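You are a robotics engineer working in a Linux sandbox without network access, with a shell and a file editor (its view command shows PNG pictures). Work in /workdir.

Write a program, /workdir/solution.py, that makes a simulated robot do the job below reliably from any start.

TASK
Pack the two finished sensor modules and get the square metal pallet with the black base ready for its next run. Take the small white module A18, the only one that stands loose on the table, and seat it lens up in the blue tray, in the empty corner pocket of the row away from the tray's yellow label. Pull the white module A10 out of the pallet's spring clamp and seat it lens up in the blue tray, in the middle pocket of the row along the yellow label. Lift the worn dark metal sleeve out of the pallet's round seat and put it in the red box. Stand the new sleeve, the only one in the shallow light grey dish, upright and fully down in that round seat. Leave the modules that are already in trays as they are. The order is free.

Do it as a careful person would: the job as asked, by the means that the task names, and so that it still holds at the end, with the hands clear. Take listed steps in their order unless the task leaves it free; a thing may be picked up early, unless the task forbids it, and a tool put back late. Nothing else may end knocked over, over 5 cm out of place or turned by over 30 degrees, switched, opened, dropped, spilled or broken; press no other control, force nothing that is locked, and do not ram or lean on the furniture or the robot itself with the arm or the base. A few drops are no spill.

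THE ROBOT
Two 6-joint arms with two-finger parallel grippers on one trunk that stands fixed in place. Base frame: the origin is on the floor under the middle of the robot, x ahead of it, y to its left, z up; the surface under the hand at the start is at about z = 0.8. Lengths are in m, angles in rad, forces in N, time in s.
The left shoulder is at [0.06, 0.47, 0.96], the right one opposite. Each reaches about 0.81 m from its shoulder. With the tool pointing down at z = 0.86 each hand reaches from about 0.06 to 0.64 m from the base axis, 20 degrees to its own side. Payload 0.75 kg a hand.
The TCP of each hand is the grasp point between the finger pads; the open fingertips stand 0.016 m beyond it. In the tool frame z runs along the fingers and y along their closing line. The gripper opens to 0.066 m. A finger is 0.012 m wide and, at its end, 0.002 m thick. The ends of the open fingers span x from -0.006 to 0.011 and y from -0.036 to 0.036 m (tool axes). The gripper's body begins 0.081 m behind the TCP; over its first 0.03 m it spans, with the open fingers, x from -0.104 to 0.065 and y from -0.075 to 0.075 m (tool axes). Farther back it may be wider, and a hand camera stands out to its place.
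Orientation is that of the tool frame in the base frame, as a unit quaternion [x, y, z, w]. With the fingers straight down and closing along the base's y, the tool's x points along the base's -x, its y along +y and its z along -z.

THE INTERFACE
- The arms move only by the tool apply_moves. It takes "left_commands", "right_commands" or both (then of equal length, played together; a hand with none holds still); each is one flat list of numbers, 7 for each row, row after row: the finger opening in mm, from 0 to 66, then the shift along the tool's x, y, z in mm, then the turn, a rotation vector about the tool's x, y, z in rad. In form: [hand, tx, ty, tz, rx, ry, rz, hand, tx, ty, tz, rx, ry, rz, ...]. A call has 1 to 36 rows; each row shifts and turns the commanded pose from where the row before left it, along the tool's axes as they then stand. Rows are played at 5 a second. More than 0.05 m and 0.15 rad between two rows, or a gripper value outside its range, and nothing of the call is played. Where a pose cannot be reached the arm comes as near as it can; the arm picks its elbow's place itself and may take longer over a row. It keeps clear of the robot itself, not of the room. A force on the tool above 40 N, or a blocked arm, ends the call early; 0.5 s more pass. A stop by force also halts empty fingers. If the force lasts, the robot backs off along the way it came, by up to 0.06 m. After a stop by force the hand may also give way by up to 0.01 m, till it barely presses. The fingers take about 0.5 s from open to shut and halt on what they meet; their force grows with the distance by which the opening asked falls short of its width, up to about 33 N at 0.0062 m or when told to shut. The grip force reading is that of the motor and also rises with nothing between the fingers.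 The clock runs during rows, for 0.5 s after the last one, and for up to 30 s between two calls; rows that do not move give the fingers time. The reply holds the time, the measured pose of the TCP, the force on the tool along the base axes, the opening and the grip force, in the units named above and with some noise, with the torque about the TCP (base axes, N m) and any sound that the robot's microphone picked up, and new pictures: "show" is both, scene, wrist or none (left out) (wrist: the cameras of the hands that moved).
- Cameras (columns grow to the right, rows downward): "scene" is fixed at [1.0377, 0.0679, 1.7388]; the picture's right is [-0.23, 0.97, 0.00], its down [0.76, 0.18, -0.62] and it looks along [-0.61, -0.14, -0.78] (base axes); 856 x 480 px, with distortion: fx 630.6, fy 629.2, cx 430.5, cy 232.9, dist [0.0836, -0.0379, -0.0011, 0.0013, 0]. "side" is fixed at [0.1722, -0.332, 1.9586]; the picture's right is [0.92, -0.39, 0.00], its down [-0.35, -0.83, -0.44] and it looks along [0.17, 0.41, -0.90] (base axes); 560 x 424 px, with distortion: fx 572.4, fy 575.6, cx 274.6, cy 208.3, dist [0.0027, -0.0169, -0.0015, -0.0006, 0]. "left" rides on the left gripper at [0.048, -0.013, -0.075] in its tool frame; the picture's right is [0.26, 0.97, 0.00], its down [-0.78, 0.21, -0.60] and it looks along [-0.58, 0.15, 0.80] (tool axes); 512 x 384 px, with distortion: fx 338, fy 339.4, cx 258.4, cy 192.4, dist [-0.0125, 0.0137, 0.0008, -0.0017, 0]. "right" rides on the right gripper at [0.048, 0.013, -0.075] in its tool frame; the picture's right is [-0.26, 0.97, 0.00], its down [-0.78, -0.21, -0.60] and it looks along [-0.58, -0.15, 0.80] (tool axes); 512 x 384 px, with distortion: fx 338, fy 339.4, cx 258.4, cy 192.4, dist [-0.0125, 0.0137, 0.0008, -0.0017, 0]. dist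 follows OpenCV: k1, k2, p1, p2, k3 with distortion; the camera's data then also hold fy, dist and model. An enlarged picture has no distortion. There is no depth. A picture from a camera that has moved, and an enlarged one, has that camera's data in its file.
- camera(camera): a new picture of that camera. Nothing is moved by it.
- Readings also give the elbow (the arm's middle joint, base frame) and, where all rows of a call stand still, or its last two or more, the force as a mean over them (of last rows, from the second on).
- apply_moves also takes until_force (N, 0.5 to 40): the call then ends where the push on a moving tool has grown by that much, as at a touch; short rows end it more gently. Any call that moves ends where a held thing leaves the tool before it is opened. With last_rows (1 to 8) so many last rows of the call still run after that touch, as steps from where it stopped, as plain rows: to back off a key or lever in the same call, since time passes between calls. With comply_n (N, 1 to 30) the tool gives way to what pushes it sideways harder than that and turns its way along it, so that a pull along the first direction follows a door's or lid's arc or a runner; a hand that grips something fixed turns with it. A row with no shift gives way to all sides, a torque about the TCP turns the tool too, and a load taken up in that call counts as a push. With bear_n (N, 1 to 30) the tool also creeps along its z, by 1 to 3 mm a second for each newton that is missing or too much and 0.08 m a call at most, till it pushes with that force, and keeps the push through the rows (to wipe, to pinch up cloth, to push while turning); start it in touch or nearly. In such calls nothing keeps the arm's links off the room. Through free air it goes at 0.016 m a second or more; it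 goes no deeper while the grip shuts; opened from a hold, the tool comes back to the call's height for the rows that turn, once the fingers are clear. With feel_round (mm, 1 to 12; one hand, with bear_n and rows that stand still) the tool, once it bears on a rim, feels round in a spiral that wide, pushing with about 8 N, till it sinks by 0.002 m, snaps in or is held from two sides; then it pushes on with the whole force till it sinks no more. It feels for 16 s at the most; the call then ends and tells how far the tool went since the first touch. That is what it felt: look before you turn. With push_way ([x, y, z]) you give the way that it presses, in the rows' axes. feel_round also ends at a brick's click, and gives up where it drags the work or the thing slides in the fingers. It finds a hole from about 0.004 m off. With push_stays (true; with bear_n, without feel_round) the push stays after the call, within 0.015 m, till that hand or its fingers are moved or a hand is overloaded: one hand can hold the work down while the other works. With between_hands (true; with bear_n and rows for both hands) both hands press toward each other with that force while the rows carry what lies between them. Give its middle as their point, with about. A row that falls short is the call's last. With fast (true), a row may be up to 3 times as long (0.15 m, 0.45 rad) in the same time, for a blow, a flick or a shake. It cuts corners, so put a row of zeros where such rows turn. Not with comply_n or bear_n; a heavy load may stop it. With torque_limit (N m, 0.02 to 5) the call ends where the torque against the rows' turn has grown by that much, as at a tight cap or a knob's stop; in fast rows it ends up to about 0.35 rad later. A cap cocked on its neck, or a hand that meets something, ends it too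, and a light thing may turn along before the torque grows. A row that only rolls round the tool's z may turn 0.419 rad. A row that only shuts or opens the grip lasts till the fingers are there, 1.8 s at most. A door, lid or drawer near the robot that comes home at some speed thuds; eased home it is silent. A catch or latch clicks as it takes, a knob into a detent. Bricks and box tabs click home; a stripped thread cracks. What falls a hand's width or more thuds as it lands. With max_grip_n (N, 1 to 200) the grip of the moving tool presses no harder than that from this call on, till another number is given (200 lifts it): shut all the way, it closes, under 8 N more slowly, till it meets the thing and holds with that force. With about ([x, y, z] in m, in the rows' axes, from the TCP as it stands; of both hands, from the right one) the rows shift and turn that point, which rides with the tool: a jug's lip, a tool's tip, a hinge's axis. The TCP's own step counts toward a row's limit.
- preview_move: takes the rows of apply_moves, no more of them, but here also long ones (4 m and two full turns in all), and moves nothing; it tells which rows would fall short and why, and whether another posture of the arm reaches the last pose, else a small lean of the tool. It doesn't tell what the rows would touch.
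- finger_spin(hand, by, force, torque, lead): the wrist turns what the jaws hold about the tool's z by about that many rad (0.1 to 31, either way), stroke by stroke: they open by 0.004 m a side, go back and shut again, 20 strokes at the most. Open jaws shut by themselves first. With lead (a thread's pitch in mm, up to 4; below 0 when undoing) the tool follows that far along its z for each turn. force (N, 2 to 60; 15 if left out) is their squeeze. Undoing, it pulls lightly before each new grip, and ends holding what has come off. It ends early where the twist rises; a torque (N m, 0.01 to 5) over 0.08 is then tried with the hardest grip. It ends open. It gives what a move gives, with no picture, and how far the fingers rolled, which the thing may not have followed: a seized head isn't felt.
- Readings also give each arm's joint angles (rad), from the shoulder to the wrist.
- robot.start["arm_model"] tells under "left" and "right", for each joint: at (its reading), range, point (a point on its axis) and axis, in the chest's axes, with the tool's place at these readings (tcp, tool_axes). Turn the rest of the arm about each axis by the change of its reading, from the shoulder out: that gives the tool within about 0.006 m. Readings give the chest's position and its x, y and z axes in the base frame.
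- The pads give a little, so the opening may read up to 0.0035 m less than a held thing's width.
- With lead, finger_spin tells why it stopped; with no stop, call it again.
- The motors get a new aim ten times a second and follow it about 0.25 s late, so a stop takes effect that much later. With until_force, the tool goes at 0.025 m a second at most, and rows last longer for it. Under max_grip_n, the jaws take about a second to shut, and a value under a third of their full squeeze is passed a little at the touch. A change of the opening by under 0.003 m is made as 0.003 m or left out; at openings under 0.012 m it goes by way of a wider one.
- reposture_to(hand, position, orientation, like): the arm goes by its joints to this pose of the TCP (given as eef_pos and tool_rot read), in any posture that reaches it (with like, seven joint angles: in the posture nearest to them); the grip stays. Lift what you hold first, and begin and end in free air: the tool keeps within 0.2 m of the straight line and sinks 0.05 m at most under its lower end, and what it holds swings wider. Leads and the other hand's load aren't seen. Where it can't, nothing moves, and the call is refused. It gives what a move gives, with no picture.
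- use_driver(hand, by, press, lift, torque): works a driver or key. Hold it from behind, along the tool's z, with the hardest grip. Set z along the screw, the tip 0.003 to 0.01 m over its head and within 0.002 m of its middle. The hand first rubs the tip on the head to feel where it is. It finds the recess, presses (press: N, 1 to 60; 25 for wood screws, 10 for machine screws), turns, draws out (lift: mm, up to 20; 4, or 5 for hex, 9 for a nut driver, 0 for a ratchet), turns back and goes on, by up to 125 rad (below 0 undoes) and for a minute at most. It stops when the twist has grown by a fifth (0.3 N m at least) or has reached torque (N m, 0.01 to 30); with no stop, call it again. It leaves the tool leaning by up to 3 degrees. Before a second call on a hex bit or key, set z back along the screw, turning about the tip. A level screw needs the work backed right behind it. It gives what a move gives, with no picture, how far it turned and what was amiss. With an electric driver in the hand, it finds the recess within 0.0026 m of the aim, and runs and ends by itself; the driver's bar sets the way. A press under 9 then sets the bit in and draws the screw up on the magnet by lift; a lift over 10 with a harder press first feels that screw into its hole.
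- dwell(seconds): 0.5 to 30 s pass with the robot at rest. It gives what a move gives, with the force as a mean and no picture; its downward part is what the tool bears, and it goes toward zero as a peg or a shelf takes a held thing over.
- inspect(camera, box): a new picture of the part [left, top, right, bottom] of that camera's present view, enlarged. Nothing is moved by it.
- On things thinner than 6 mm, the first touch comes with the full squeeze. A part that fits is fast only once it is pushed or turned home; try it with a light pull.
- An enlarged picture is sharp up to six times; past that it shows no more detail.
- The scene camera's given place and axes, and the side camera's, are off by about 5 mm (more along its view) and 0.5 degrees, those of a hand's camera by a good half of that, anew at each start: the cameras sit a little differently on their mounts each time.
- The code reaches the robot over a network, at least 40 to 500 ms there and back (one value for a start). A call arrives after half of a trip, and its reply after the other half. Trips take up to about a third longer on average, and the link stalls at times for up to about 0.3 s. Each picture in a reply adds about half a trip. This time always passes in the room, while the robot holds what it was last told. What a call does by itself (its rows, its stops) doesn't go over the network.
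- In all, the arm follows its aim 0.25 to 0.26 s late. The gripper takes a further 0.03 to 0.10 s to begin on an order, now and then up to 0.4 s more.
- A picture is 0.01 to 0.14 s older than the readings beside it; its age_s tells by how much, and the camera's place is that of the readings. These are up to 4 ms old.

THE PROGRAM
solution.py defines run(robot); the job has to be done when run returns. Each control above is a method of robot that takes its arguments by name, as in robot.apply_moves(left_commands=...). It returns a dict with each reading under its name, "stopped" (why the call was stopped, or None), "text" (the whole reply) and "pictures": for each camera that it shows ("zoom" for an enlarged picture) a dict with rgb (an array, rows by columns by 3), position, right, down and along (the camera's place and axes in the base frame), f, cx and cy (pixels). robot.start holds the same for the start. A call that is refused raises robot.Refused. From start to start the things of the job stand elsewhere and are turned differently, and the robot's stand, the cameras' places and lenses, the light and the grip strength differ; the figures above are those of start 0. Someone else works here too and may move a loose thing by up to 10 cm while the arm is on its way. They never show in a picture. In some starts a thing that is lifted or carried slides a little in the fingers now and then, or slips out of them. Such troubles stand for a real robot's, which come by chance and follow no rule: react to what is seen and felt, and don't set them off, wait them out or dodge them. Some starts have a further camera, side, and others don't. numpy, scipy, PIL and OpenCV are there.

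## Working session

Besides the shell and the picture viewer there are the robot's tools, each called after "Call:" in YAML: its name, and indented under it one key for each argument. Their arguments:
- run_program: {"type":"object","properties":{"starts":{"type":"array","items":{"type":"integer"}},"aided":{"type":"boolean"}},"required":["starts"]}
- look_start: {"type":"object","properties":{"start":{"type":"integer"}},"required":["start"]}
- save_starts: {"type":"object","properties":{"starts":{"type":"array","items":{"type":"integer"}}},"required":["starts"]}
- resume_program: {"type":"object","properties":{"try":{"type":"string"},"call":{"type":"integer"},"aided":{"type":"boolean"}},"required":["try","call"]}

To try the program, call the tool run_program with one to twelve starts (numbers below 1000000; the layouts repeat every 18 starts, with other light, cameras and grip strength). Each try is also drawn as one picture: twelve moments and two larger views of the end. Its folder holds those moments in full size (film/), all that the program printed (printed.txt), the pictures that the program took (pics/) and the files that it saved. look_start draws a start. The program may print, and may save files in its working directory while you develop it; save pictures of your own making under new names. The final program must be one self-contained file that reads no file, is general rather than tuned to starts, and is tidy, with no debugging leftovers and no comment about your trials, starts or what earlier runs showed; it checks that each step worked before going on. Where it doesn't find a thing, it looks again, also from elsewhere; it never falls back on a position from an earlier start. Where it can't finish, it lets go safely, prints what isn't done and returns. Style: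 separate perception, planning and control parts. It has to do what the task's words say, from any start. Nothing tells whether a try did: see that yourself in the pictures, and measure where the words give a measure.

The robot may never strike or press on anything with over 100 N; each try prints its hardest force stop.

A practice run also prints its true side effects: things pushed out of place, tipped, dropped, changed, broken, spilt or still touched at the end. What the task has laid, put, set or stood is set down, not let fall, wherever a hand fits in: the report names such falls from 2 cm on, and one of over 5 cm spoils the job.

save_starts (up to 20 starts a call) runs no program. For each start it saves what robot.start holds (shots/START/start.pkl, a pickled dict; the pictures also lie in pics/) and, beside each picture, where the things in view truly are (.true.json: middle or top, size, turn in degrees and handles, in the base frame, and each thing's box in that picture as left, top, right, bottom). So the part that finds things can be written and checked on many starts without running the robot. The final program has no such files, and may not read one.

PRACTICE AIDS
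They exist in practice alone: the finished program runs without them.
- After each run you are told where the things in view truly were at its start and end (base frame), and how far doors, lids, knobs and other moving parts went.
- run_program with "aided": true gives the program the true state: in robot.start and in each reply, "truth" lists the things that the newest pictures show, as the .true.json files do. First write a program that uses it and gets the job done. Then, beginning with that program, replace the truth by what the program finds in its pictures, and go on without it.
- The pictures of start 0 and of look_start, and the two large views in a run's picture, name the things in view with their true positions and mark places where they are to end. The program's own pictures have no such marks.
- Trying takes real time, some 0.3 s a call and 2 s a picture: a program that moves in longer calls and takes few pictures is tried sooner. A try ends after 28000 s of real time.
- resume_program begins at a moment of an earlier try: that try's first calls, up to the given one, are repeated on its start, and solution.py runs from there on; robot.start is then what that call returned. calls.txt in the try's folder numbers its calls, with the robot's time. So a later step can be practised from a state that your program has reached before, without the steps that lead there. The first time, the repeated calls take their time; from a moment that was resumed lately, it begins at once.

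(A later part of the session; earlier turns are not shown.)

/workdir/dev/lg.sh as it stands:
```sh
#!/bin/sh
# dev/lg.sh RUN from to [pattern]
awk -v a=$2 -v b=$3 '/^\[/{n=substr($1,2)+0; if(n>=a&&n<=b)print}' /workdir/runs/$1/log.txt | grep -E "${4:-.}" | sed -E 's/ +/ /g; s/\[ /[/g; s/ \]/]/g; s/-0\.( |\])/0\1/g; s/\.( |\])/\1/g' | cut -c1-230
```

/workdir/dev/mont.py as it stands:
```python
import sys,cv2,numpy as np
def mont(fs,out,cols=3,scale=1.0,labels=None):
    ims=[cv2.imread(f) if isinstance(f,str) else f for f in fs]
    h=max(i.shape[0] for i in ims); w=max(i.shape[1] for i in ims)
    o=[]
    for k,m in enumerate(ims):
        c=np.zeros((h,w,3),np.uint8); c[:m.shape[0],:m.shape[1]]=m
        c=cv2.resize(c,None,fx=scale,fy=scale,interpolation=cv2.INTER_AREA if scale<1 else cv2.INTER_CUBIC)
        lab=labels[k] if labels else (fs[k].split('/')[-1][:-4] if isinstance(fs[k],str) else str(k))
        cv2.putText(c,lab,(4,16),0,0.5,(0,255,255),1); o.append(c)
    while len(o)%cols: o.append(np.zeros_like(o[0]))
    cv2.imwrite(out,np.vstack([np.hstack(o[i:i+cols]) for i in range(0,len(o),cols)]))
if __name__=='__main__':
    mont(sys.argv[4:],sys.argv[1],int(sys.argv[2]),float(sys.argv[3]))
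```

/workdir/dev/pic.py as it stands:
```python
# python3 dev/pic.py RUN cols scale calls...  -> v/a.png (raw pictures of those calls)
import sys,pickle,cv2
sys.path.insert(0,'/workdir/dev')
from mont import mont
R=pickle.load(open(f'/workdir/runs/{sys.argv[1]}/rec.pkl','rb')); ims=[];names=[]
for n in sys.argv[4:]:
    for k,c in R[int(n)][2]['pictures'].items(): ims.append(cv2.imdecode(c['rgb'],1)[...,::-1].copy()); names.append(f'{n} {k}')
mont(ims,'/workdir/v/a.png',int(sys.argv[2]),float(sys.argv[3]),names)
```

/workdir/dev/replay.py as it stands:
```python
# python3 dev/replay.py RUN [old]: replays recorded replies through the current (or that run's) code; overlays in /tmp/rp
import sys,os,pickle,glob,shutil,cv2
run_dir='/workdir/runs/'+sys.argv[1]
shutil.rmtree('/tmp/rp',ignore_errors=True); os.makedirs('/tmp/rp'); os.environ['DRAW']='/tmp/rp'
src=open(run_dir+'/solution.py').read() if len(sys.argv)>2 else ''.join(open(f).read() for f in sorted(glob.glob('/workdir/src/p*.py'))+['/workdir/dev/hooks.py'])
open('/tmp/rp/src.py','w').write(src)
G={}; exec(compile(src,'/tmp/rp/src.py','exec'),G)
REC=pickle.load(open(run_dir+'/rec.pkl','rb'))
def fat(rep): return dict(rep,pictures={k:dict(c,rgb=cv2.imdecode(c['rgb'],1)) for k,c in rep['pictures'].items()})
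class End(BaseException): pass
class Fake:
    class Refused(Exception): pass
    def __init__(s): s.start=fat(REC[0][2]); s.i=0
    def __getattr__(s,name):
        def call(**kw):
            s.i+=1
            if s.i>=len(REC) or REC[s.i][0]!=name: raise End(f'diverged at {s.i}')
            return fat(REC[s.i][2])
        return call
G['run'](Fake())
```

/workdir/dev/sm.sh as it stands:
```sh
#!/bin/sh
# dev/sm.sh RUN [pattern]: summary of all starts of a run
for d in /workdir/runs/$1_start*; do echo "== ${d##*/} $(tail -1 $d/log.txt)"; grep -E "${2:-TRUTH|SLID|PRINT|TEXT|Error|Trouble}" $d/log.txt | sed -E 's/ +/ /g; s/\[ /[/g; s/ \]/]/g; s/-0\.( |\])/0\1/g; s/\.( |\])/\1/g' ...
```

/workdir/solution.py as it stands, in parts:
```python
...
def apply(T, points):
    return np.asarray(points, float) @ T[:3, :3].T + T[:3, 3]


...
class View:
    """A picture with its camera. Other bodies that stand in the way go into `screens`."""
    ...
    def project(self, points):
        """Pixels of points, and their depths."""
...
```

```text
start 43: the program ran to its end; ended at 428 s after 125 calls; force stops 0; side effects: none; picture: runs/015_start43/film.png
truly, at the start (base frame, m): sensor module middle [0.602, 0.033, 0.814], turned -109.0 degrees; blue module tray back right pocket top [0.522, -0.124, 0.805], turned -90.0 degrees; sensor module middle [0.455, 0.126, 0.872], turned -90.0 degrees; blue module tray front middle pocket top [0.468, -0.07, 0.805], turned -90.0 degrees; worn lens sleeve middle [0.506, 0.142, 0.858], turned -90.0 degrees; red reject box middle [0.379, 0.405, 0.817], turned 142.0 degrees; lens sleeve middle [0.68, 0.185, 0.815], turned -90.0 degrees; round pallet seat top [0.506, 0.142, 0.847], turned -90.0 degrees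; nest jaw middle [0.465, 0.095, 0.852], slid to 0.0004 (shut 0.0, open 0.006); blue module tray middle [0.495, -0.07, 0.807], turned -90.0 degrees; sensor module middle [0.522, -0.016, 0.819], turned -90.0 degrees; workpiece pallet middle [0.485, 0.13, 0.835], turned -90.0 degrees
truly, at the end (base frame, m): sensor module middle [0.502, -0.049, 0.814], turned 120.0 degrees; blue module tray back right pocket top [0.522, -0.124, 0.805], turned -90.0 degrees; sensor module middle [0.467, -0.071, 0.819], turned -90.0 degrees; blue module tray front middle pocket top [0.468, -0.07, 0.805], turned -90.0 degrees; worn lens sleeve middle [0.375, 0.404, 0.815], turned -68.0 degrees; red reject box middle [0.379, 0.405, 0.817], turned 142.0 degrees; lens sleeve middle [0.505, 0.141, 0.858], turned -72.0 degrees; round pallet seat top [0.506, 0.142, 0.847], turned -90.0 degrees; nest jaw middle [0.465, 0.095, 0.852], slid to -0.0 (shut 0.0, open 0.006); workpiece pallet middle [0.485, 0.13, 0.835], turned -90.0 degrees; trim dial middle [0.6, -0.468, 0.849], turned to 0.0 degrees (shut -90.0, open 90.0); pressure knob middle [0.635, 0.37, 0.866], turned to 0.0 degrees (shut -90.0, open 45.0); store button middle [0.592, -0.522, 0.843], slid to -0.0 (shut 0.0, open 0.003)
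truly, parts that move: nest jaw slides from 0 (shut) to 6 (open) mm: 0.4 at the start, -0 to 0.5 on the way, -0 at the end; pressure knob turns from -90 (shut) to 45 (open) degrees: 0 at the start, 0 to 0 on the way, 0 at the end; trim dial turns from -90 (shut) to 90 (open) degrees: 0 at the start, 0 to 0 on the way, 0 at the end; air valve lever turns from 0 (shut) to 90 (open) degrees: 0 at the start, 0 to 0 on the way, 0 at the end; alcohol dispenser dish slides from 0 (shut) to 5 (open) mm: -0 at the start, -0 to -0 on the way, -0 at the end; right spares door turns from 0 (shut) to 110 (open) degrees: 0 at the start, 0 to 0 on the way, 0 at the end; store button slides from 0 (shut) to 3 (open) mm: -0 at the start, -0 to -0 on the way, -0 at the end
A10 is not where it was
the left arm did not get there (stopped in row 10 (left hand): the held thing left the tool; the commanded pose is now the measured one)
A18 is not where it was
A18 cannot be found
Not done: A18

start 44: the program ran to its end; ended at 359 s after 112 calls; force stops 0; side effects: none; picture: runs/015_start44/film.png
truly, at the start (base frame, m): sensor module middle [0.576, -0.017, 0.814], turned -140.0 degrees; blue module tray back right pocket top [0.347, -0.124, 0.805], turned -90.0 degrees; sensor module middle [0.28, 0.126, 0.872], turned -90.0 degrees; blue module tray front middle pocket top [0.293, -0.07, 0.805], turned -90.0 degrees; worn lens sleeve middle [0.331, 0.142, 0.858], turned -90.0 degrees; red reject box middle [0.414, 0.36, 0.817], turned 171.0 degrees; lens sleeve middle [0.505, 0.185, 0.815], turned -90.0 degrees; round pallet seat top [0.331, 0.142, 0.847], turned -90.0 degrees; return button middle [0.544, -0.652, 0.855], slid to -0.0 (shut 0.0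, open 0.003); feed button middle [0.544, -0.705, 0.855], slid to -0.0 (shut 0.0, open 0.003); emergency stop button middle [0.56, -0.772, 0.881], slid to 0.0 (shut 0.0, open 0.007); test button middle [0.542, -0.555, 0.843], slid to -0.0 (shut 0.0, open 0.003); nest switch middle [0.595, -0.65, 0.861], turned to 0.0 degrees (shut 0.0, open 90.0); store button middle [0.542, -0.522, 0.843], slid to -0.0 (shut 0.0, open 0.003); nest jaw middle [0.29, 0.095, 0.852], slid to 0.0004 (shut 0.0, open 0.006); trim dial middle [0.55, -0.468, 0.849], turned to 0.0 degrees (shut -90.0, open 90.0)
truly, at the end (base frame, m): sensor module middle [0.347, -0.124, 0.819], turned -90.0 degrees; blue module tray back right pocket top [0.347, -0.125, 0.805], turned -90.0 degrees; sensor module middle [0.293, -0.07, 0.819], turned 90.0 degrees; blue module tray front middle pocket top [0.293, -0.07, 0.805], turned -90.0 degrees; worn lens sleeve middle [0.412, 0.36, 0.815], turned -54.0 degrees; red reject box middle [0.414, 0.36, 0.817], turned 171.0 degrees; lens sleeve middle [0.332, 0.141, 0.858], turned -89.0 degrees; round pallet seat top [0.331, 0.142, 0.847], turned -90.0 degrees; workpiece pallet middle [0.31, 0.13, 0.835], turned -90.0 degrees; nest jaw middle [0.29, 0.095, 0.852], slid to -0.0 (shut 0.0, open 0.006); sensor module middle [0.509, -0.377, 0.819], turned -88.0 degrees; sensor module middle [0.508, -0.323, 0.819], turned -88.0 degrees; trim dial middle [0.55, -0.468, 0.849], turned to 0.0 degrees (shut -90.0, open 90.0); sensor module middle [0.507, -0.269, 0.819], turned -88.0 degrees; pressure knob middle [0.585, 0.37, 0.866], turned to 0.0 degrees (shut -90.0, open 45.0); store button middle [0.542, -0.522, 0.843], slid to -0.0 (shut 0.0, open 0.003)
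truly, parts that move: return button slides from 0 (shut) to 3 (open) mm: -0 at the start, -0 to -0 on the way, -0 at the end; feed button slides from 0 (shut) to 3 (open) mm: -0 at the start, -0 to -0 on the way, -0 at the end; emergency stop button slides from 0 (shut) to 7 (open) mm: 0 at the start, 0 to 0 on the way, 0 at the end; test button slides from 0 (shut) to 3 (open) mm: -0 at the start, -0 to -0 on the way, -0 at the end; nest switch turns from 0 (shut) to 90 (open) degrees: 0 at the start, 0 to 0 on the way, 0 at the end; store button slides from 0 (shut) to 3 (open) mm: -0 at the start, -0 to -0 on the way, -0 at the end; nest jaw slides from 0 (shut) to 6 (open) mm: 0.4 at the start, -0 to 0.6 on the way, -0 at the end; trim dial turns from -90 (shut) to 90 (open) degrees: 0 at the start, 0 to 0 on the way, 0 at the end
A18 is not where it was
```

```bash
cd /workdir; dev/sm.sh 015 'TRUTH|PRINT|TEXT|PLAN A18' 110 9; dev/lg.sh 015_start29 0 26 'obs|PRINT|PLAN|STEER|HOLD|SURVEY|doubt|cal' | cut -c1-170
```

```text
== 015_start27 [142] cpu 96
[42] TRUTH worn was held [406 353 818] [406 353 815] tilt 0 yaw -122.0
[54] PRINT the left hand does not settle
[71] PLAN A18 left w 22 tilt -15 r 0.0 to pallet [404.6 103.8 847.3] yaw -120
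[80] PLAN A18 left w 21 tilt -15 r 0.0 to pallet [404.4 103.8 847.4] yaw -120
[86] PLAN A18 right w 22 tilt -30 r 0.0 to tray [385.7 -121.9 804.4] yaw -90
[94] PLAN A18 right w 21 tilt -30 r 0.0 to tray [386.1 -122.3 804.3] yaw -90
== 015_start28 [112] cpu 81
[57] PLAN A18 left w 22 tilt -20 r 0.0 to None [275 -95 800] yaw 120
[68] PLAN A18 left w 21 tilt -20 r 0.0 to None [275 -95 800] yaw 120
[74] PLAN A18 right w 34 tilt 20 r 0.0 to tray [430.3 -119.5 803.4] yaw -90
[83] PLAN A18 right w 33 tilt 20 r 0.0 to tray [430.9 -118.7 803.8] yaw -90
== 015_start29 [177] cpu 117
[18] PRINT worn is not where it was
[23] PRINT worn cannot be found
[23] PRINT Not done: worn
[44] PLAN A18 right w 34 tilt -25 r 0.0 to tray [429.4 -327 804.6] yaw -90
[46] TRUTH A18 moved [657 -156 814] [712 -139 814] tilt 0 yaw -63.0
[46] PRINT A18 is not where it was
[51] PLAN A18 right w 37 tilt 45 r 0.9 to pallet [447.9 -100.6 847.3] yaw -90
[63] PLAN A18 right w 33 tilt 62 r 0.0 to pallet [447.9 -100.6 847.3] yaw -0
[71] PLAN A18 right w 22 tilt 0 r 0.0 to tray [429.6 -326.8 804.1] yaw -90
== 015_start30 [79] cpu 56
[45] PLAN A18 right w 22 tilt 10 r 0.0 to tray [311.1 -124.4 804.9] yaw -90
[57] PLAN A18 right w 21 tilt 10 r 0.0 to tray [313.8 -122.1 805.7] yaw -90
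== 015_start32 [118] cpu 80
[49] PLAN A18 left w 10 tilt -30 r 3.2 to pallet [486.4 48.4 847.5] yaw 120
[62] PLAN A18 left w 8 tilt -30 r 3.2 to pallet [486.2 48.4 847.6] yaw 120
[68] PLAN A18 right w 34 tilt 30 r 0.0 to tray [467.4 -177.1 805] yaw 90
[78] PLAN A18 right w 33 tilt 30 r 0.0 to tray [467.7 -177.3 805] yaw 90
== 015_start35 [83] cpu 72
== 015_start36 [103] cpu 77
[62] PLAN A18 right w 28 tilt 30 r 3.4 to tray [445.2 -123.5 804.6] yaw 90
[75] PLAN A18 right w 21 tilt 30 r 0.0 to tray [446.6 -123.5 804.5] yaw 90
== 015_start37 [82] cpu 73
[44] PLAN A18 left w 25 tilt -35 r 0.9 to tray [355 -117.6 804.8] yaw -91
[47] TRUTH A18 moved [602 39 814] [618 89 814] tilt 0 yaw -78.0
[47] PRINT A18 is not where it was
[51] PLAN A18 left w 25 tilt -35 r 0.9 to tray [356 -117.8 804] yaw -90
[60] PLAN A18 left w 21 tilt -35 r 0.0 to tray [356.1 -117.8 804] yaw -90
== 015_start40 [84] cpu 69
[45] PLAN A18 right w 25 tilt -25 r 0.9 to tray [356.2 -125.2 805.1] yaw -91
[58] PLAN A18 right w 21 tilt -24 r 0.0 to tray [356.9 -126.3 804] yaw -91
[66] TRUTH A18 was held [364 -123 820] [360 -123 819] tilt 0 yaw -90.0
[66] TRUTH pk18 was held [363 -123 805] [360 -123 805] tilt None yaw -91.0
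[66] TRUTH A10 moved [310 -71 819] [305 -70 819] tilt 0 yaw -91.0
[66] TRUTH pk10 moved [309 -70 805] [306 -69 805] tilt None yaw -91.0
== 015_start41 [138] cpu 91
[45] TRUTH A10 moved [282 -39 814] [269 31 814] tilt 0 yaw -120.0
[45] PRINT A10 is not where it was
[68] PLAN A18 left w 25 tilt -25 r 0.9 to None [275 -125 800] yaw -60
[79] PLAN A18 left w 21 tilt -25 r 0.0 to None [275 -95 800] yaw -60
[85] PLAN A18 right w 34 tilt 15 r 0.0 to tray [418 -120.7 804.1] yaw 90
[94] PLAN A18 right w 33 tilt 15 r 0.0 to tray [418.4 -120 804.5] yaw 90
== 015_start43 [125] cpu 90
[50] TRUTH A10 moved [341 22 814] [330 -67 814] tilt 0 yaw -118.0
[50] PRINT A10 is not where it was
[76] PLAN A18 left w 14 tilt -35 r 6.0 to None [335 -65 800] yaw -150
[89] PLAN A18 left w 11 tilt -35 r 6.0 to None [335 -95 800] yaw -150
[90] TRUTH A18 was held [601 34 847] [502 -49 814] tilt 112 yaw 120.0
[90] TEXT ['stopped in row 10 (left hand): the held thing left the tool; the commanded pose is now the measure
[90] PRINT the left arm did not get there (stopped in row 10 (left hand): the held thing left the tool; the co
[90] PLAN A18 left w 0 tilt -35 r 6.0 to None [335 -95 800] yaw -150
[91] PRINT A18 is not where it was
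== 015_start44 [112] cpu 84
[49] PLAN A18 left w 34 tilt -40 r 0.0 to None [425 -65 800] yaw -150
[53] TRUTH A18 moved [576 -17 814] [503 9 814] tilt 0 yaw -139.0
[53] PRINT A18 is not where it was
[57] PLAN A18 left w 34 tilt -25 r 0.0 to None [425 -35 800] yaw -150
[66] PLAN A18 left w 33 tilt -25 r 0.0 to None [425 -35 800] yaw -150
[71] PLAN A18 right w 22 tilt -5 r 0.0 to tray [340.7 -125.8 805.1] yaw -90
[82] PLAN A18 right w 21 tilt -5 r 0.0 to tray [340.4 -125.5 805.2] yaw -91
[0] cal left 0.80 [0.6 1 -2.7 0.1 0 0]
[0] cal right 0.64 [2.2 4.2 -1.2 -0.1 0 -0.2]
[5] obs sc pallet sc 0.60 n 700 sh 1.00 inn [-1.9 -0.8 -2.7 0.2 -0.3 -0.3] 
[6] obs sc tray sc 0.50 n 700 sh 1.00 inn [0.5 0.6 -1.1 0.1 0.2 0.2] 
[7] obs sc box sc 0.40 n 268 sh 1.00 inn [-0.3 -2.5 2.1 0 0 0.2] 
[8] obs sc dish sc 0.68 n 264 sh 1.00 inn [-2 1.1 -1.2 0 -0.1 0.1] 
[9] obs sc post sc 0.69 n 200 sh 0.48 inn [-0.1 -1.2 -0.1 0 0.1 -0.1] 
[10] obs sc tray sc 0.50 n 700 sh 1.00 inn [-0.1 -0.2 -0.3 0 0 0] 
[11] obs sc new sc 0.75 n 115 sh 1.00 inn [0.3 0.5 -0.1 0 0 0] 
[12] obs sc A18 sc 0.55 n 293 sh 1.00 inn [-0.4 0.4 -0.1 0 0 -0.1] 
[13] obs si pallet sc 0.61 n 700 sh 1.00 inn [11.6 -3.6 1.9 -0.2 -0.2 0.1] 
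[13] obs si tray sc 0.19 n 230 sh 1.00 inn [-0.1 0 0 0 0 0] UNSEEN
[13] obs si box sc 0.83 n 27 sh 1.00 inn [0 0.3 -0.4 0 0 0] 
[13] obs si dish sc 0.66 n 105 sh 1.00 inn [-0.4 0.2 1.5 -0.1 0 0] 
[13] obs si post sc 0.53 n 269 sh 1.00 inn [2.7 2.4 -1.4 0 0.1 0.1] 
[14] cal left 0.79 [0 0 0 0 0 0]
[14] obs le box sc 0.78 n 134 sh 1.00 inn [-16 11.1 10.8 0 1.9 -2.8] 
[14] obs le dish sc 0.63 n 132 sh 1.00 inn [3.7 -0.9 1.9 -1.5 0.1 0.6] 
[14] obs le pallet sc 0.50 n 254 sh 0.33 inn [0 0.5 1.7 -0.2 0.6 -0.1] 
[15] cal right 0.66 [0.1 -0.1 0 0 0 0]
[15] obs ri tray sc 0.61 n 267 sh 1.00 inn [18.4 7.8 3 0.3 -2.3 -0.4] 
[15] obs ri dish sc 0.55 n 132 sh 1.00 inn [0.3 1.7 2.1 -0.5 -0.6 0.3] 
[15] obs ri pallet sc 0.52 n 668 sh 0.87 inn [-0.6 0.3 2.6 0.4 0.7 0] 
[15] obs ri box sc 0.70 n 117 sh 0.87 inn [-0.3 -0.3 -0.9 0.1 0 0] 
[15] SURVEY {'pallet': (392, -72, 0), 'tray': (402, -272, 0), 'box': (451, 131, 146), 'dish': (586, -18, 94), 'post': (538, -359, 0), (1, 1): (429, -219, -90), 'new': (58
[15] PLAN worn left w 15 tilt -25 r 0.0 to box [451.4 130.8 803.1] yaw 26
[17] obs le dish sc 0.55 n 121 sh 0.70 inn [8.3 -9.1 -0.7 0.1 -0.7 0.4] 
[17] obs le pallet sc 0.59 n 364 sh 0.50 inn [-0.3 -0.5 -1.2 0.1 -0.2 0] 
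[17] obs le worn sc 0.24 n 78 sh 0.80 inn [-0.1 -0.8 0.1 0 0 0] 
[18] obs le pallet sc 0.59 n 299 sh 0.41 inn [-0.1 0.1 -0.6 0.1 0 0.1] 
[18] obs le worn sc 0.19 n 78 sh 0.80 inn [0 0 0 0 0 0] UNSEEN
[18] obs le worn sc 0.18 n 70 sh 0.71 inn [0 0 0 0 0 0] UNSEEN
[18] PRINT worn is not where it was
[20] obs sc pallet sc 0.49 n 700 sh 1.00 inn [0.5 -0.1 0.2 -0.2 0 0] 
[20] obs sc tray sc 0.49 n 265 sh 1.00 inn [-0.2 0.2 -0.3 0.4 0.1 0] 
[20] obs sc box sc 0.76 n 128 sh 0.96 inn [0.2 -0.2 -0.4 0 -0.1 0] 
[20] obs sc dish sc 0.64 n 144 sh 1.00 inn [0.5 -0.4 0.1 0.1 0.1 -0.1] 
[20] obs sc post sc 0.55 n 414 sh 1.00 inn [-0.2 0 0.2 0.1 -0.1 0.1] 
[21] obs si pallet sc 0.61 n 700 sh 1.00 inn [-0.4 -0.2 0 0 0 -0.1] 
[21] obs si tray sc 0.19 n 233 sh 1.00 inn [0 0 0 0 0 0] UNSEEN
[21] obs si box sc 0.78 n 67 sh 1.00 inn [-0.9 -0.3 -0.3 0 -0.1 -0.1] 
[21] obs si dish sc 0.65 n 105 sh 1.00 inn [-0.3 0.1 0.3 0 0 0] 
[21] obs si post sc 0.52 n 269 sh 1.00 inn [0.3 0.3 -0.3 0 0 0] 
[23] PRINT worn cannot be found
[23] PRINT Not done: worn
[23] PLAN A10 right w 34 tilt 0 r 0.0 to tray [375.3 -273 804.6] yaw -90
[25] obs ri dish sc 0.57 n 95 sh 0.54 inn [2.5 -0.9 4.8 -0.3 -0.3 0.3] 
[25] obs ri tray sc 0.42 n 222 sh 0.41 inn [-1.9 0.4 1.7 -0.1 0.1 -0.1] 
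[25] obs ri pallet sc 0.55 n 498 sh 0.68 inn [0.4 -0.1 -0.6 -0.1 -0.2 0] 
[25] obs ri A10 sc 0.48 n 181 sh 1.00 inn [0.2 -0.1 -0.1 0 0 0.1] 
[26] obs ri pallet sc 0.56 n 448 sh 0.60 inn [-0.2 0 0 0.1 0 0] 
[26] obs ri A10 sc 0.52 n 177 sh 1.00 inn [-0.1 0 -0.2 0 0 -0.1] 
```

```bash
cd /workdir; cat dev/crop.py | head -20; (timeout 100 python3 dev/replay.py 015_start29 >/dev/null 2>&1); ls /tmp/rp | grep -E "^01[78]"; grep -h "obs .. worn" runs/01[345]_start*/log.txt | awk '$6>0{b=int($6*10); c[b]++} END{for(k in c)print k/10,c[k]}' | sort -n | tr '\n' ';'; echo;  grep -h "obs .. new" runs/01[345]_start*/log.txt | awk '$6>0{b=int($6*10); c[b]++} END{for(k in c)print k/10,c[k]}' | sort -n | tr '\n' ';'
```

```text
# python3 dev/crop.py cols scale x0,y0,x1,y1 names...   (from /tmp/rp) -> v/a.png
import sys,cv2,glob
sys.path.insert(0,'/workdir/dev')
from mont import mont
x0,y0,x1,y1=map(int,sys.argv[3].split(','))
fs=[f for n in sys.argv[4:] for f in sorted(glob.glob(f'/tmp/rp/{n}*.jpg'))]
mont([cv2.imread(f)[y0:y1,x0:x1] for f in fs],'/workdir/v/a.png',int(sys.argv[1]),float(sys.argv[2]),[f.split('/')[-1][:-4] for f in fs])
017_dish.jpg
017_pallet.jpg
017_worn.jpg
018_pallet.jpg
018_worn.jpg
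0.1 2;0.2 3;0.3 6;0.4 35;0.5 88;0.6 32;0.7 53;0.8 15;
0 1;0.1 14;0.2 2;0.4 2;0.5 23;0.6 70;0.7 175;0.8 6;
```

```bash
cd /workdir; python3 dev/crop.py 2 1.3 330,180,730,560 017_worn 018_worn; grep -E "obs .. (new|worn) sc 0.[0-3]" runs/01[345]_start*/log.txt | grep -v "015_start29.*new" | cut -c6-100
```

```text
013_start10/log.txt:[79]   obs le new sc 0.12 n 72 sh 1.00 inn [0. 0. 0. 0. 0. 0.]
013_start10/log.txt:[83]   obs le new sc 0.19 n 56 sh 0.79 inn [0. 0. 0. 0. 0. 0.]
013_start10/log.txt:[83]   obs le new sc 0.19 n 56 sh 0.79 inn [0. 0. 0. 0. 0. 0.]
013_start10/log.txt:[87]   obs le new sc 0.22 n 49 sh 0.69 inn [-31.5   8.  -26.1   1.    4.8  
013_start10/log.txt:[88]   obs le new sc 0.07 n 72 sh 1.00 inn [0. 0. 0. 0. 0. 0.]
013_start10/log.txt:[88]   obs le new sc 0.12 n 77 sh 1.00 inn [0. 0. 0. 0. 0. 0.]
013_start10/log.txt:[92]   obs le new sc 0.12 n 79 sh 1.00 inn [0. 0. 0. 0. 0. 0.]
013_start10/log.txt:[92]   obs le new sc 0.17 n 74 sh 0.99 inn [0. 0. 0. 0. 0. 0.]
013_start10/log.txt:[96]   obs le new sc 0.19 n 115 sh 1.00 inn [0. 0. 0. 0. 0. 0.]
013_start10/log.txt:[96]   obs le new sc 0.19 n 115 sh 1.00 inn [0. 0. 0. 0. 0. 0.]
013_start10/log.txt:[100]   obs le new sc 0.15 n 105 sh 1.00 inn [0. 0. 0. 0. 0. 0.]
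013_start10/log.txt:[100]   obs le new sc 0.17 n 111 sh 1.00 inn [0. 0. 0. 0. 0. 0.]
013_start10/log.txt:[104]   obs le new sc 0.13 n 68 sh 0.91 inn [0. 0. 0. 0. 0. 0.]
013_start10/log.txt:[104]   obs le new sc 0.13 n 68 sh 0.91 inn [0. 0. 0. 0. 0. 0.]
013_start10/log.txt:[108]   obs le new sc 0.15 n 75 sh 1.00 inn [0. 0. 0. 0. 0. 0.]
013_start10/log.txt:[108]   obs le new sc 0.14 n 73 sh 1.00 inn [0. 0. 0. 0. 0. 0.]
013_start11/log.txt:[19]   obs le worn sc 0.32 n 78 sh 0.80 inn [-0.3 -0.9 -0.  -0.   0.   0. ]
013_start11/log.txt:[20]   obs le worn sc 0.29 n 78 sh 0.80 inn [ 0.5  0.3 -0.1 -0.   0.   0. ]
013_start11/log.txt:[21]   obs le worn sc 0.34 n 78 sh 0.80 inn [ 0.1  0.2 -0.1 -0.   0.   0. ]
013_start11/log.txt:[22]   obs le worn sc 0.31 n 78 sh 0.80 inn [0.  0.2 0.1 0.  0.  0. ]
013_start11/log.txt:[23]   obs le worn sc 0.34 n 78 sh 0.80 inn [-0.  -0.   0.1  0.   0.   0. ]
013_start11/log.txt:[24]   obs le worn sc 0.28 n 38 sh 0.39 inn [ 1.3  0.3  0.1  0.  -0.  -0. ]
014_start22/log.txt:[128]   obs le new sc 0.23 n 65 sh 0.56 inn [0. 0. 0. 0. 0. 0.] UNSEEN
014_start25/log.txt:[21]   obs le worn sc 0.38 n 78 sh 0.81 inn [ 0.1  0.2 -0.   0.  -0.  -0. ]
015_start29/log.txt:[17]   obs le worn sc 0.24 n 78 sh 0.80 inn [-0.1 -0.8  0.1 -0.   0.   0. ]
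015_start29/log.txt:[18]   obs le worn sc 0.19 n 78 sh 0.80 inn [0. 0. 0. 0. 0. 0.] UNSEEN
015_start29/log.txt:[18]   obs le worn sc 0.18 n 70 sh 0.71 inn [0. 0. 0. 0. 0. 0.] UNSEEN
015_start35/log.txt:[56]   obs le worn sc 0.38 n 78 sh 0.80 inn [ 0.1  0.1 -0.  -0.   0.   0. ]
```

View /workdir/v/a.png

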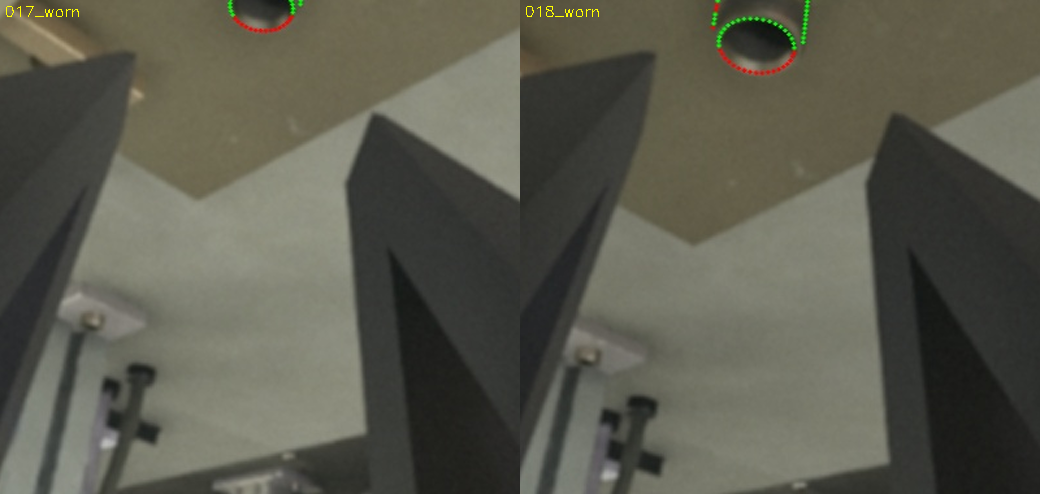

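```bash
cd /workdir; cat > dev/sl.py <<'E'
# crops of a thing as observed in several runs: python3 dev/sl.py name run:call ...
import sys,pickle,cv2,numpy as np
sys.path.insert(0,'/workdir'); sys.path.insert(0,'/workdir/dev')
import solution as S
from mont import mont
name=sys.argv[1]; ims=[];labs=[]
for a in sys.argv[2:]:
    run,call=a.split(':'); call=int(call)
    rec=pickle.load(open(f'/workdir/runs/{run}/rec.pkl','rb')); obs=pickle.load(open(f'/workdir/runs/{run}/obs.pkl','rb'))
    o=[o for o in obs if o[0]==call and o[1]==name][0]
    pic=dict(list(rec[call][2]['pictures'].values())[0]); pic['rgb']=cv2.imdecode(pic['rgb'],1)
    v=S.View(pic); v.pose=np.eye(4)
    px,d=v.project(S.apply(o[4],np.array([0,0,0.012])))
    r=int(0.022*v.focal[0]/d); x,y=px.astype(int)
    im=np.pad(pic['rgb'][...,::-1],((r,r),(r,r),(0,0)))[y:y+2*r,x:x+2*r]
    ims.append(cv2.resize(im,(240,240),interpolation=cv2.INTER_CUBIC)); labs.append(a[4:]+' %.2f'%o[5])
mont(ims,'/workdir/v/a.png',4,1.0,labs)
E
grep -E "obs .. worn" runs/015_start{27,30,36,35,37,41}/log.txt | awk -F'[][/]' '{c[$2]++; if(c[$2]==3)print $2":"$4}' | tr '\n' ' ' > /tmp/l; python3 dev/sl.py worn 015_start29:17 015_start29:18 $(cat /tmp/l)
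```

```text
(no output)
```

View /workdir/v/a.png

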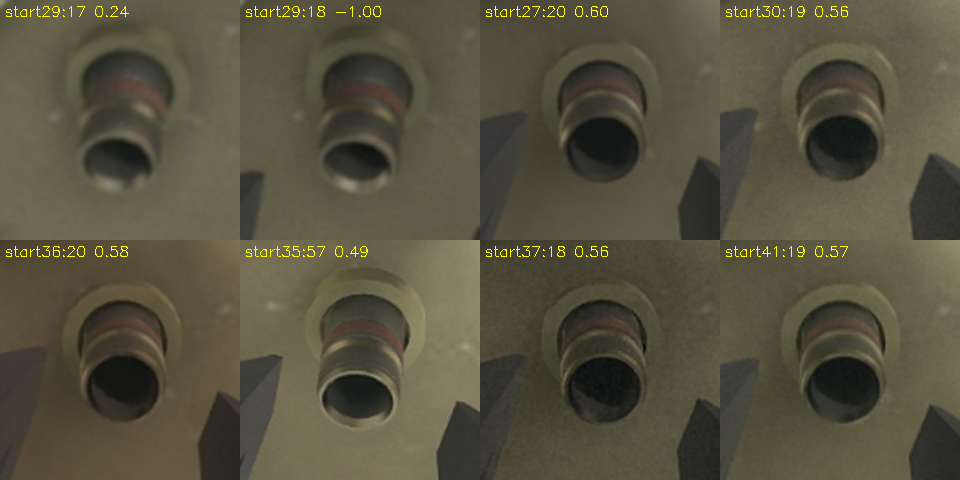

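```bash
cd /workdir; grep -c SLID runs/015_start*/log.txt | cut -c10- | tr '\n' ' '; echo; dev/lg.sh 015_start43 84 97 'A18|move|TEXT|search' | cut -c1-150; dev/lg.sh 015_start35 0 40 'search|try|SURVEY|A18' | cut -c1-170 | head -30; dev/lg.sh 015_start27 44 62 'bend|STEER|PRINT|PLAN|held' | cut -c1-170
```

```text
start27/log.txt:1 start28/log.txt:1 start29/log.txt:17 start30/log.txt:0 start32/log.txt:2 start35/log.txt:1 start36/log.txt:1 start37/log.txt:3 start40/log.txt:3 start41/log.txt:3 start43/log.txt:2 start44/log.txt:4 
[84] move l t=310 rows 10 open 27.8 F [-5.7 3.5 -0.2]
[84] obs le A18 sc 0.57 n 181 sh 0.73 inn [-0.1 0.4 -0.4 0.1 0.1 -0.2] 
[85] move l t=313 rows 8 open 27.8 F [-3.3 1.8 1.4]
[85] obs le A18 sc 0.54 n 182 sh 0.74 inn [0.2 0.1 0.2 0.1 0.1 0.2] 
[86] move l t=315 rows 7 open 27.8 F [-2.7 3.8 0.1]
[86] obs le A18 sc 0.53 n 174 sh 0.71 inn [0 -0.1 -0.2 0.1 0.1 0.1] 
[87] move l t=318 rows 7 open 27.8 F [-8.9 8.9 -2.6]
[87] obs le A18 sc 0.52 n 184 sh 0.74 inn [-0.2 0.1 0.1 0.1 0.1 0.2] 
[88] move l t=319 rows 2 open 11.2 F [0.8 0.2 -0.7]
[88] obs le A18 sc 0.50 n 180 sh 0.72 inn [0.6 0.1 0.2 0 0.1 6.4] 
[88] HOLD A18 n 151 mid [10.3 5 25.7] axis [-32.7 -0.2 -47]
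[89] move l t=323 rows 12 open 11.2 F [-8 7.2 -5.6]
[89] held A18 still 0.69 slid 0.69 [0 0.3 -0.1 0.3 0 0] true [79 158 42] tilt 1
[89] PLAN A18 left w 11 tilt -35 r 6.0 to None [335 -95 800] yaw -150
[90] TRUTH A18 was held [601 34 847] [502 -49 814] tilt 112 yaw 120.0
[90] TEXT ['stopped in row 10 (left hand): the held thing left the tool; the commanded pose is now the measured one']
[90] move l t=328 rows 24 open 0.0 F [-5.2 6.8 -2.5]
[90] PLAN A18 left w 0 tilt -35 r 6.0 to None [335 -95 800] yaw -150
[91] move l t=332 rows 13 open 0.0 F [5.1 -9.7 -1.6]
[91] PRINT A18 is not where it was
[92] move l t=334 rows 2 open 9.9 F [2.8 -3.7 0.5]
[93] move l t=337 rows 12 open 9.9 F [4.4 -10 -0.8]
[94] move l t=344 rows 30 open 9.9 F [3.7 0 -1.2]
[96] search scene r20 [('-0.03', 224, -138), ('-0.03', 225, -152), ('-0.05', 226, -167)]
[97] search scene r20 [('-0.03', 224, -107), ('-0.03', 224, -88), ('-0.03', 226, -123)]
[3] search scene r113 [('0.46', 457, 32), ('0.25', 503, 33), ('0.22', 385, -135)]
[4] try sc [457.2 32.1] sc 0.61 n 700 sh 1.00
[4] search scene r104 [('0.47', 463, -169), ('0.41', 463, -169), ('0.28', 676, -423)]
[5] try sc [463.2 -169] sc 0.48 n 700 sh 1.00
[5] search scene r68 [('0.76', 531, 286), ('0.76', 531, 286), ('0.66', 256, 2)]
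[6] try sc [531.5 286.4] sc 0.47 n 268 sh 1.00
[6] search scene r68 [('0.71', 651, 83), ('0.31', 291, -128), ('0.21', 306, -110)]
[7] try sc [651.3 82.9] sc 0.69 n 237 sh 1.00
[7] search scene r135 [('0.63', 655, -255), ('0.63', 655, -255), ('0.44', 658, -254)]
[8] try sc [655.2 -255.3] sc 0.68 n 207 sh 0.47
[10] search scene r7 [('0.79', 649, 84), ('0.21', 660, 82), ('0.14', 625, 125)]
[11] search scene r20 [('0.01', 732, -262), ('0.00', 729, -263), ('-0.01', 732, -269)]
[12] search scene r20 [('0.09', 726, 87), ('0.03', 750, 102), ('0.02', 752, 104)]
[13] search scene r20 [('0.00', 466, -342), ('0.00', 481, -342), ('0.00', 466, -342)]
[14] search scene r20 [('0.00', 425, -338), ('0.00', 442, -330), ('-0.01', 413, -308)]
[15] search scene r20 [('-0.03', 345, -335), ('-0.03', 360, -343), ('-0.03', 328, -340)]
[16] search scene r20 [('0.05', 348, -58), ('0.01', 355, -61), ('-0.01', 348, -77)]
[17] search scene r20 [('-0.03', 346, -333), ('-0.03', 387, -333), ('-0.04', 348, -337)]
[18] search scene r20 [('0.06', 738, 28), ('0.03', 770, 32), ('0.01', 766, 22)]
[19] search scene r20 [('0.00', 319, -377), ('0.00', 345, -367), ('0.00', 345, -376)]
[20] search scene r20 [('0.01', 733, -305), ('-0.01', 745, -293), ('-0.01', 746, -287)]
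[22] search side r20 [('0.10', 332, 159), ('0.08', 327, 163), ('0.08', 333, 180)]
[23] search side r20 [('0.12', 333, 242), ('0.04', 330, 246), ('0.01', 327, 237)]
[24] search side r20 [('0.06', 339, 132), ('0.05', 331, 126), ('0.04', 339, 139)]
[25] search side r20 [('0.02', 770, 25), ('-0.00', 764, 22), ('-0.00', 759, 7)]
[26] search side r20 [('0.05', 334, 227), ('0.04', 331, 202), ('0.04', 340, 215)]
[27] search side r20 [('0.02', 740, 96), ('0.01', 714, 97), ('0.00', 717, 100)]
[28] search side r20 [('0.04', 751, 47), ('-0.02', 719, 45), ('-0.03', 718, 49)]
[29] search side r20 [('0.04', 750, 48), ('0.03', 757, 48), ('0.00', 728, 28)]
[30] search side r20 [('0.03', 775, 213), ('-0.04', 765, 197), ('-0.04', 755, 189)]
[45] bend 1.60 dq [-471 -104 -145 -177 76 -236] miss [0 2.3 -7.4 -5.6 4.4 -1.6] mm [-0.2 1.7 -1.5]
[46] bend 1.62 dq [-22 84 11 -9 -104 2] miss [-3.3 -1.7 -3 -1.7 2.8 -0.7] mm [1 1.4 -1.6]
[46] STEER 1 miss [1.3 1.4 -1.1]
[47] bend 1.64 dq [-17 60 24 -14 -87 9] miss [0.8 -0.4 -2.4 -6.8 5.7 4.5] mm [0.7 0.5 -0.9]
[47] STEER 1 miss [0.5 0.4 -0.8]
[48] bend 1.65 dq [-5 38 7 -18 -43 18] miss [-0.4 10.6 -1.5 -2.3 3.7 -1] mm [1.1 -0.3 4.2]
[49] bend 1.66 dq [1 10 0 -7 1 3] miss [-0.6 2.2 -1.2 -5 4.8 3.3] mm [1.2 0.3 0.6]
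[50] bend 1.66 dq [2 1 1 -12 3 11] miss [-3.8 1.3 -3.7 -2.2 3.4 -1.5] mm [1.2 1.8 -0.5]
[51] bend 1.66 dq [-2 0 -2 -9 1 4] miss [4.9 8.9 1.2 -2.6 4 6.5] mm [0 -2.2 4.2]
[52] bend 1.66 dq [6 9 1 -5 6 9] miss [3.7 8.5 1.4 2.7 3.4 -2.6] mm [-0.2 -2.5 4.3]
[53] bend 1.66 dq [5 9 1 0 5 4] miss [3.8 8.3 1.5 1.7 3.4 -1.4] mm [-0.1 -2.5 4.2]
[54] bend 1.66 dq [5 8 1 -2 5 1] miss [-1 4.4 6.1 3.3 -3.1 2.2] mm [1.3 -1.6 3.7]
[54] PRINT the left hand does not settle
[55] bend 1.62 dq [25 -101 -31 21 134 -15] miss [1.1 -2 -2.9 -1.4 1.5 3.3] mm [-0.7 0.4 -1.8]
[55] PLAN A10 left w 34 tilt 30 r 0.0 to tray [332 -67.6 804.5] yaw -90
[57] bend 1.71 dq [-429 -78 87 812 48 754] miss [1.1 0.8 -1.9 2.8 2.8 -0.4] mm [-0.9 -0.3 -0.5]
[58] bend 1.75 dq [30 61 41 38 -101 -42] miss [5.9 -9.9 3.7 1.9 -7.2 7.4] mm [-2 -0.7 -3]
[59] bend 1.75 dq [3 -6 1 8 -2 -1] miss [1.9 -0.3 -2.5 2.8 -7 1.3] mm [-1.4 1.7 -1.1]
[59] STEER 2 miss [-1.2 1.8 -1]
[60] bend 1.76 dq [40 69 6 40 -85 -26] miss [-0.4 -3.4 -1.4 3.1 0 -3.9] mm [-0.6 0.7 -2]
[61] bend 1.76 dq [0 -3 -2 4 1 -3] miss [0.9 1.6 -1.1 -6.5 -0.3 7.8] mm [0.4 0.1 0.8]
[61] STEER 2 miss [0.4 0.3 1.2]
[62] bend 1.76 dq [22 45 -2 17 -41 -9] miss [2.5 -0.7 -0.3 -1.4 -0.7 6.3] mm [-0.7 -0.4 -0.3]
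[62] STEER 1 miss [-0.8 -0.6 0]
```

```bash
cd /workdir; python3 dev/pic.py 015_start43 3 0.7 88 89 90 93 94 95
```

```text
(no output)
```

View /workdir/v/a.png

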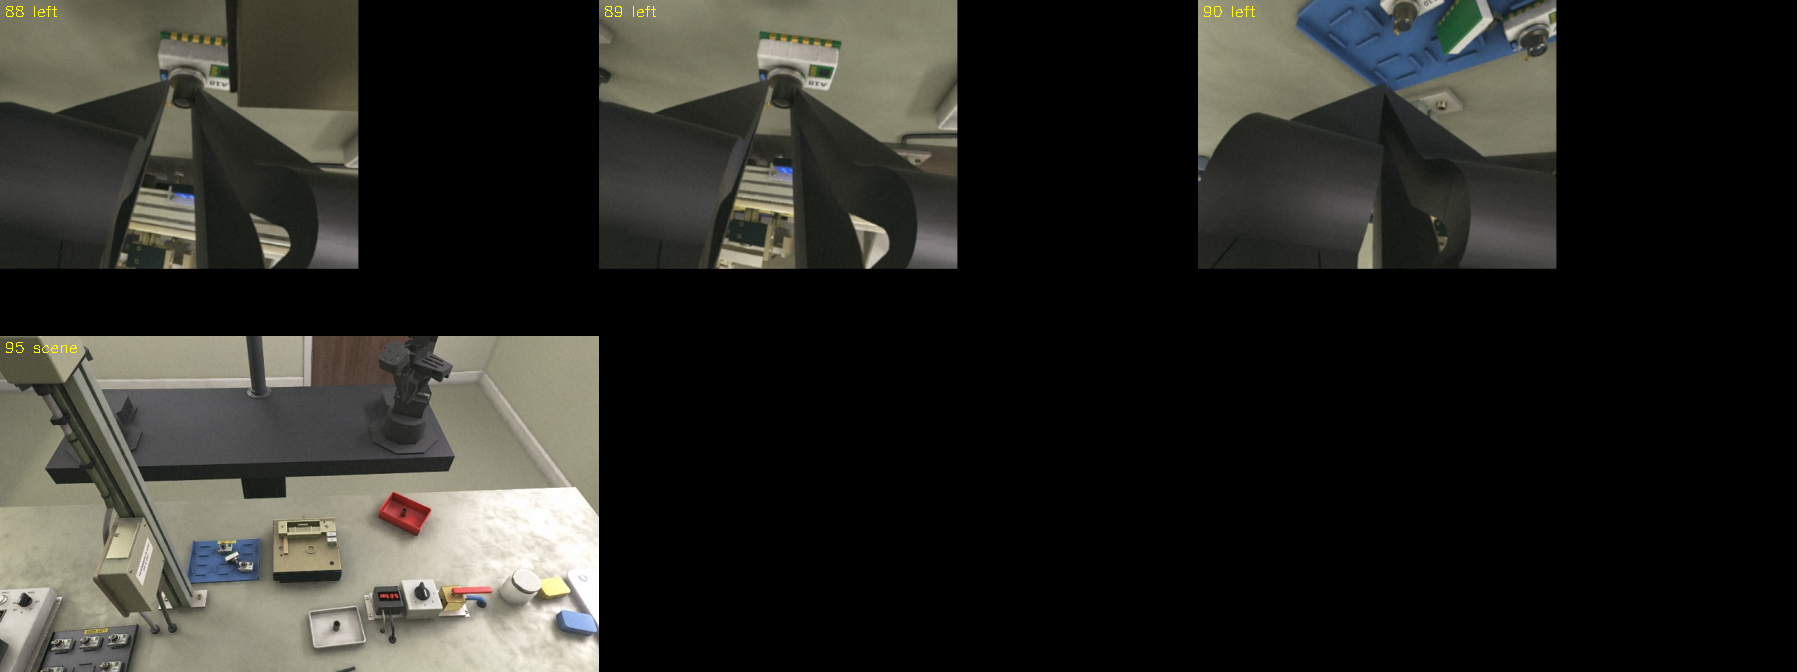

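```bash
cd /workdir; dev/lg.sh 015_start27 43 54 'PLAN|move|A10' | cut -c1-120 | head -20; python3 dev/pic.py 015_start27 3 1.0 47 48 53; cat dev/pl5.py; cat dev/cov2.py | head -40
```

```text
[43] move l t=125 rows 11 open 22.5 F [8.6 -3.4 -2.2]
[43] PLAN A10 left w 22 tilt -15 r 0.0 to tray [332 -66.7 804.5] yaw -91
[44] move l t=127 rows 2 open 34.5 F [0.9 1.2 0.7]
[45] move l t=131 rows 17 open 34.5 F [2.8 -1.2 -2.3]
[45] obs le A10 sc 0.55 n 245 sh 1.00 inn [-0.5 -0.1 0.1 0 0 -0.2] 
[46] move l t=135 rows 10 open 34.5 F [-1 2.2 -2.1]
[46] obs le A10 sc 0.57 n 243 sh 1.00 inn [-0.1 -0.2 0.1 -0.1 0 0] 
[47] move l t=138 rows 10 open 34.5 F [-0.9 3.3 0.2]
[47] obs le A10 sc 0.53 n 239 sh 1.00 inn [0.1 -0.1 0 -0.1 -0.1 -0.2] 
[48] move l t=140 rows 8 open 34.3 F [1.6 -0.7 7.5]
[48] obs le A10 sc 0.49 n 239 sh 1.00 inn [0.1 -0.1 0.1 -0.1 -0.1 0] 
[49] move l t=143 rows 7 open 34.8 F [-0.7 0.1 0]
[49] obs le A10 sc 0.47 n 239 sh 1.00 inn [0 -0.1 0.1 -0.1 -0.2 0] 
[50] move l t=145 rows 7 open 35.0 F [-6.7 7.5 -2.1]
[50] obs le A10 sc 0.47 n 240 sh 1.00 inn [0.2 -0.1 0.1 -0.1 -0.2 0.1] 
[51] move l t=148 rows 11 open 34.3 F [2.9 -1.7 7.2]
[51] obs le A10 sc 0.48 n 240 sh 1.00 inn [-0.1 0 0.1 -0.1 -0.1 -0.1] 
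[52] move l t=151 rows 7 open 34.5 F [-2.8 -0.5 3.3]
[52] obs le A10 sc 0.48 n 240 sh 1.00 inn [0 0 0.1 -0.1 -0.1 -0.2] 
[53] move l t=153 rows 7 open 34.5 F [-1.4 -1.8 5.9]
from pl1 import *
GO={'worn':Place("box", BOX_FLOOR, leeway=12 * MM),'A10':Place("tray", POCKETS[-1, 0], 4 * MM, 1.5 * MM),'A18':Place("tray", POCKETS[1,-1], 4 * MM, 1.5 * MM),'new':Place("pallet", SEAT, 4.2 * MM, 1.3 * MM)}
def plan(w,P,name):
    goal=GO[name]; o=name+':'; tot=0
    for k in range(3):
        try: g,pl=P.carriage(name,goal)
        except Trouble as e: return o+' FAIL',99
        r=Room(w,g.side,g.width+.013,w.hulls(name),name)
        c=[min(20,float(P._awkwardness(g.side,X@g.pose))+P._tightness(r,X,g)) for X in (w[name],pl.pose(w))]
        o+=' %s%.0f%s%+.0f(%.0f,%.0f)'%(g.side[0],g.width*1000,'~'*(g.roughness>.1),math.degrees(math.asin(g.pose[2,0])),*c); tot+=sum(c)+g.roughness+6*(k>0)
        w.belief.values[name]=pl.pose(w)
        if goal.holds(w,name): break
    return o,tot
if __name__=='__main__':
  for i in range(int(sys.argv[1]),18,2):
    w,v=truth_world(i); P=Planner(w); t0=time.time(); a=plan(w,P,'worn')[0]; keep=dict(w.belief.values); res=[]
    for order in (('A10','A18'),('A18','A10')):
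        w.belief.values.update(keep); r=[plan(w,P,n) for n in order]; res.append((' '.join(x[0] for x in r),sum(x[1] for x in r)))
    print('%2d'%i,a,plan(w,P,'new')[0],'|',res[0][0],'=%.0f'%res[0][1],'|',res[1][0] if abs(res[0][1]-res[1][1])>.5 else '','=%.0f'%res[1][1],'%.0fs'%(time.time()-t0),flush=True)
from lib import *
R=sorted(pickle.load(open('/tmp/cov0.pkl','rb'))+pickle.load(open('/tmp/cov1.pkl','rb')),key=lambda r:r[:2])
for i,k,T,o,o2 in R:
    if o.get('body',(99,))[0]>8: print(i,k,(T[:2,3]*1000).round().astype(int),round(yaw_of(T)/DEG),' '.join('%s %.0f%s%+d'%(f,*o[f]) for f in sorted(o)),'|',' '.join('%s %.0f%s%+d'%(f,*o2[f]) for f in sorted(o2)))
print(len(R))
```

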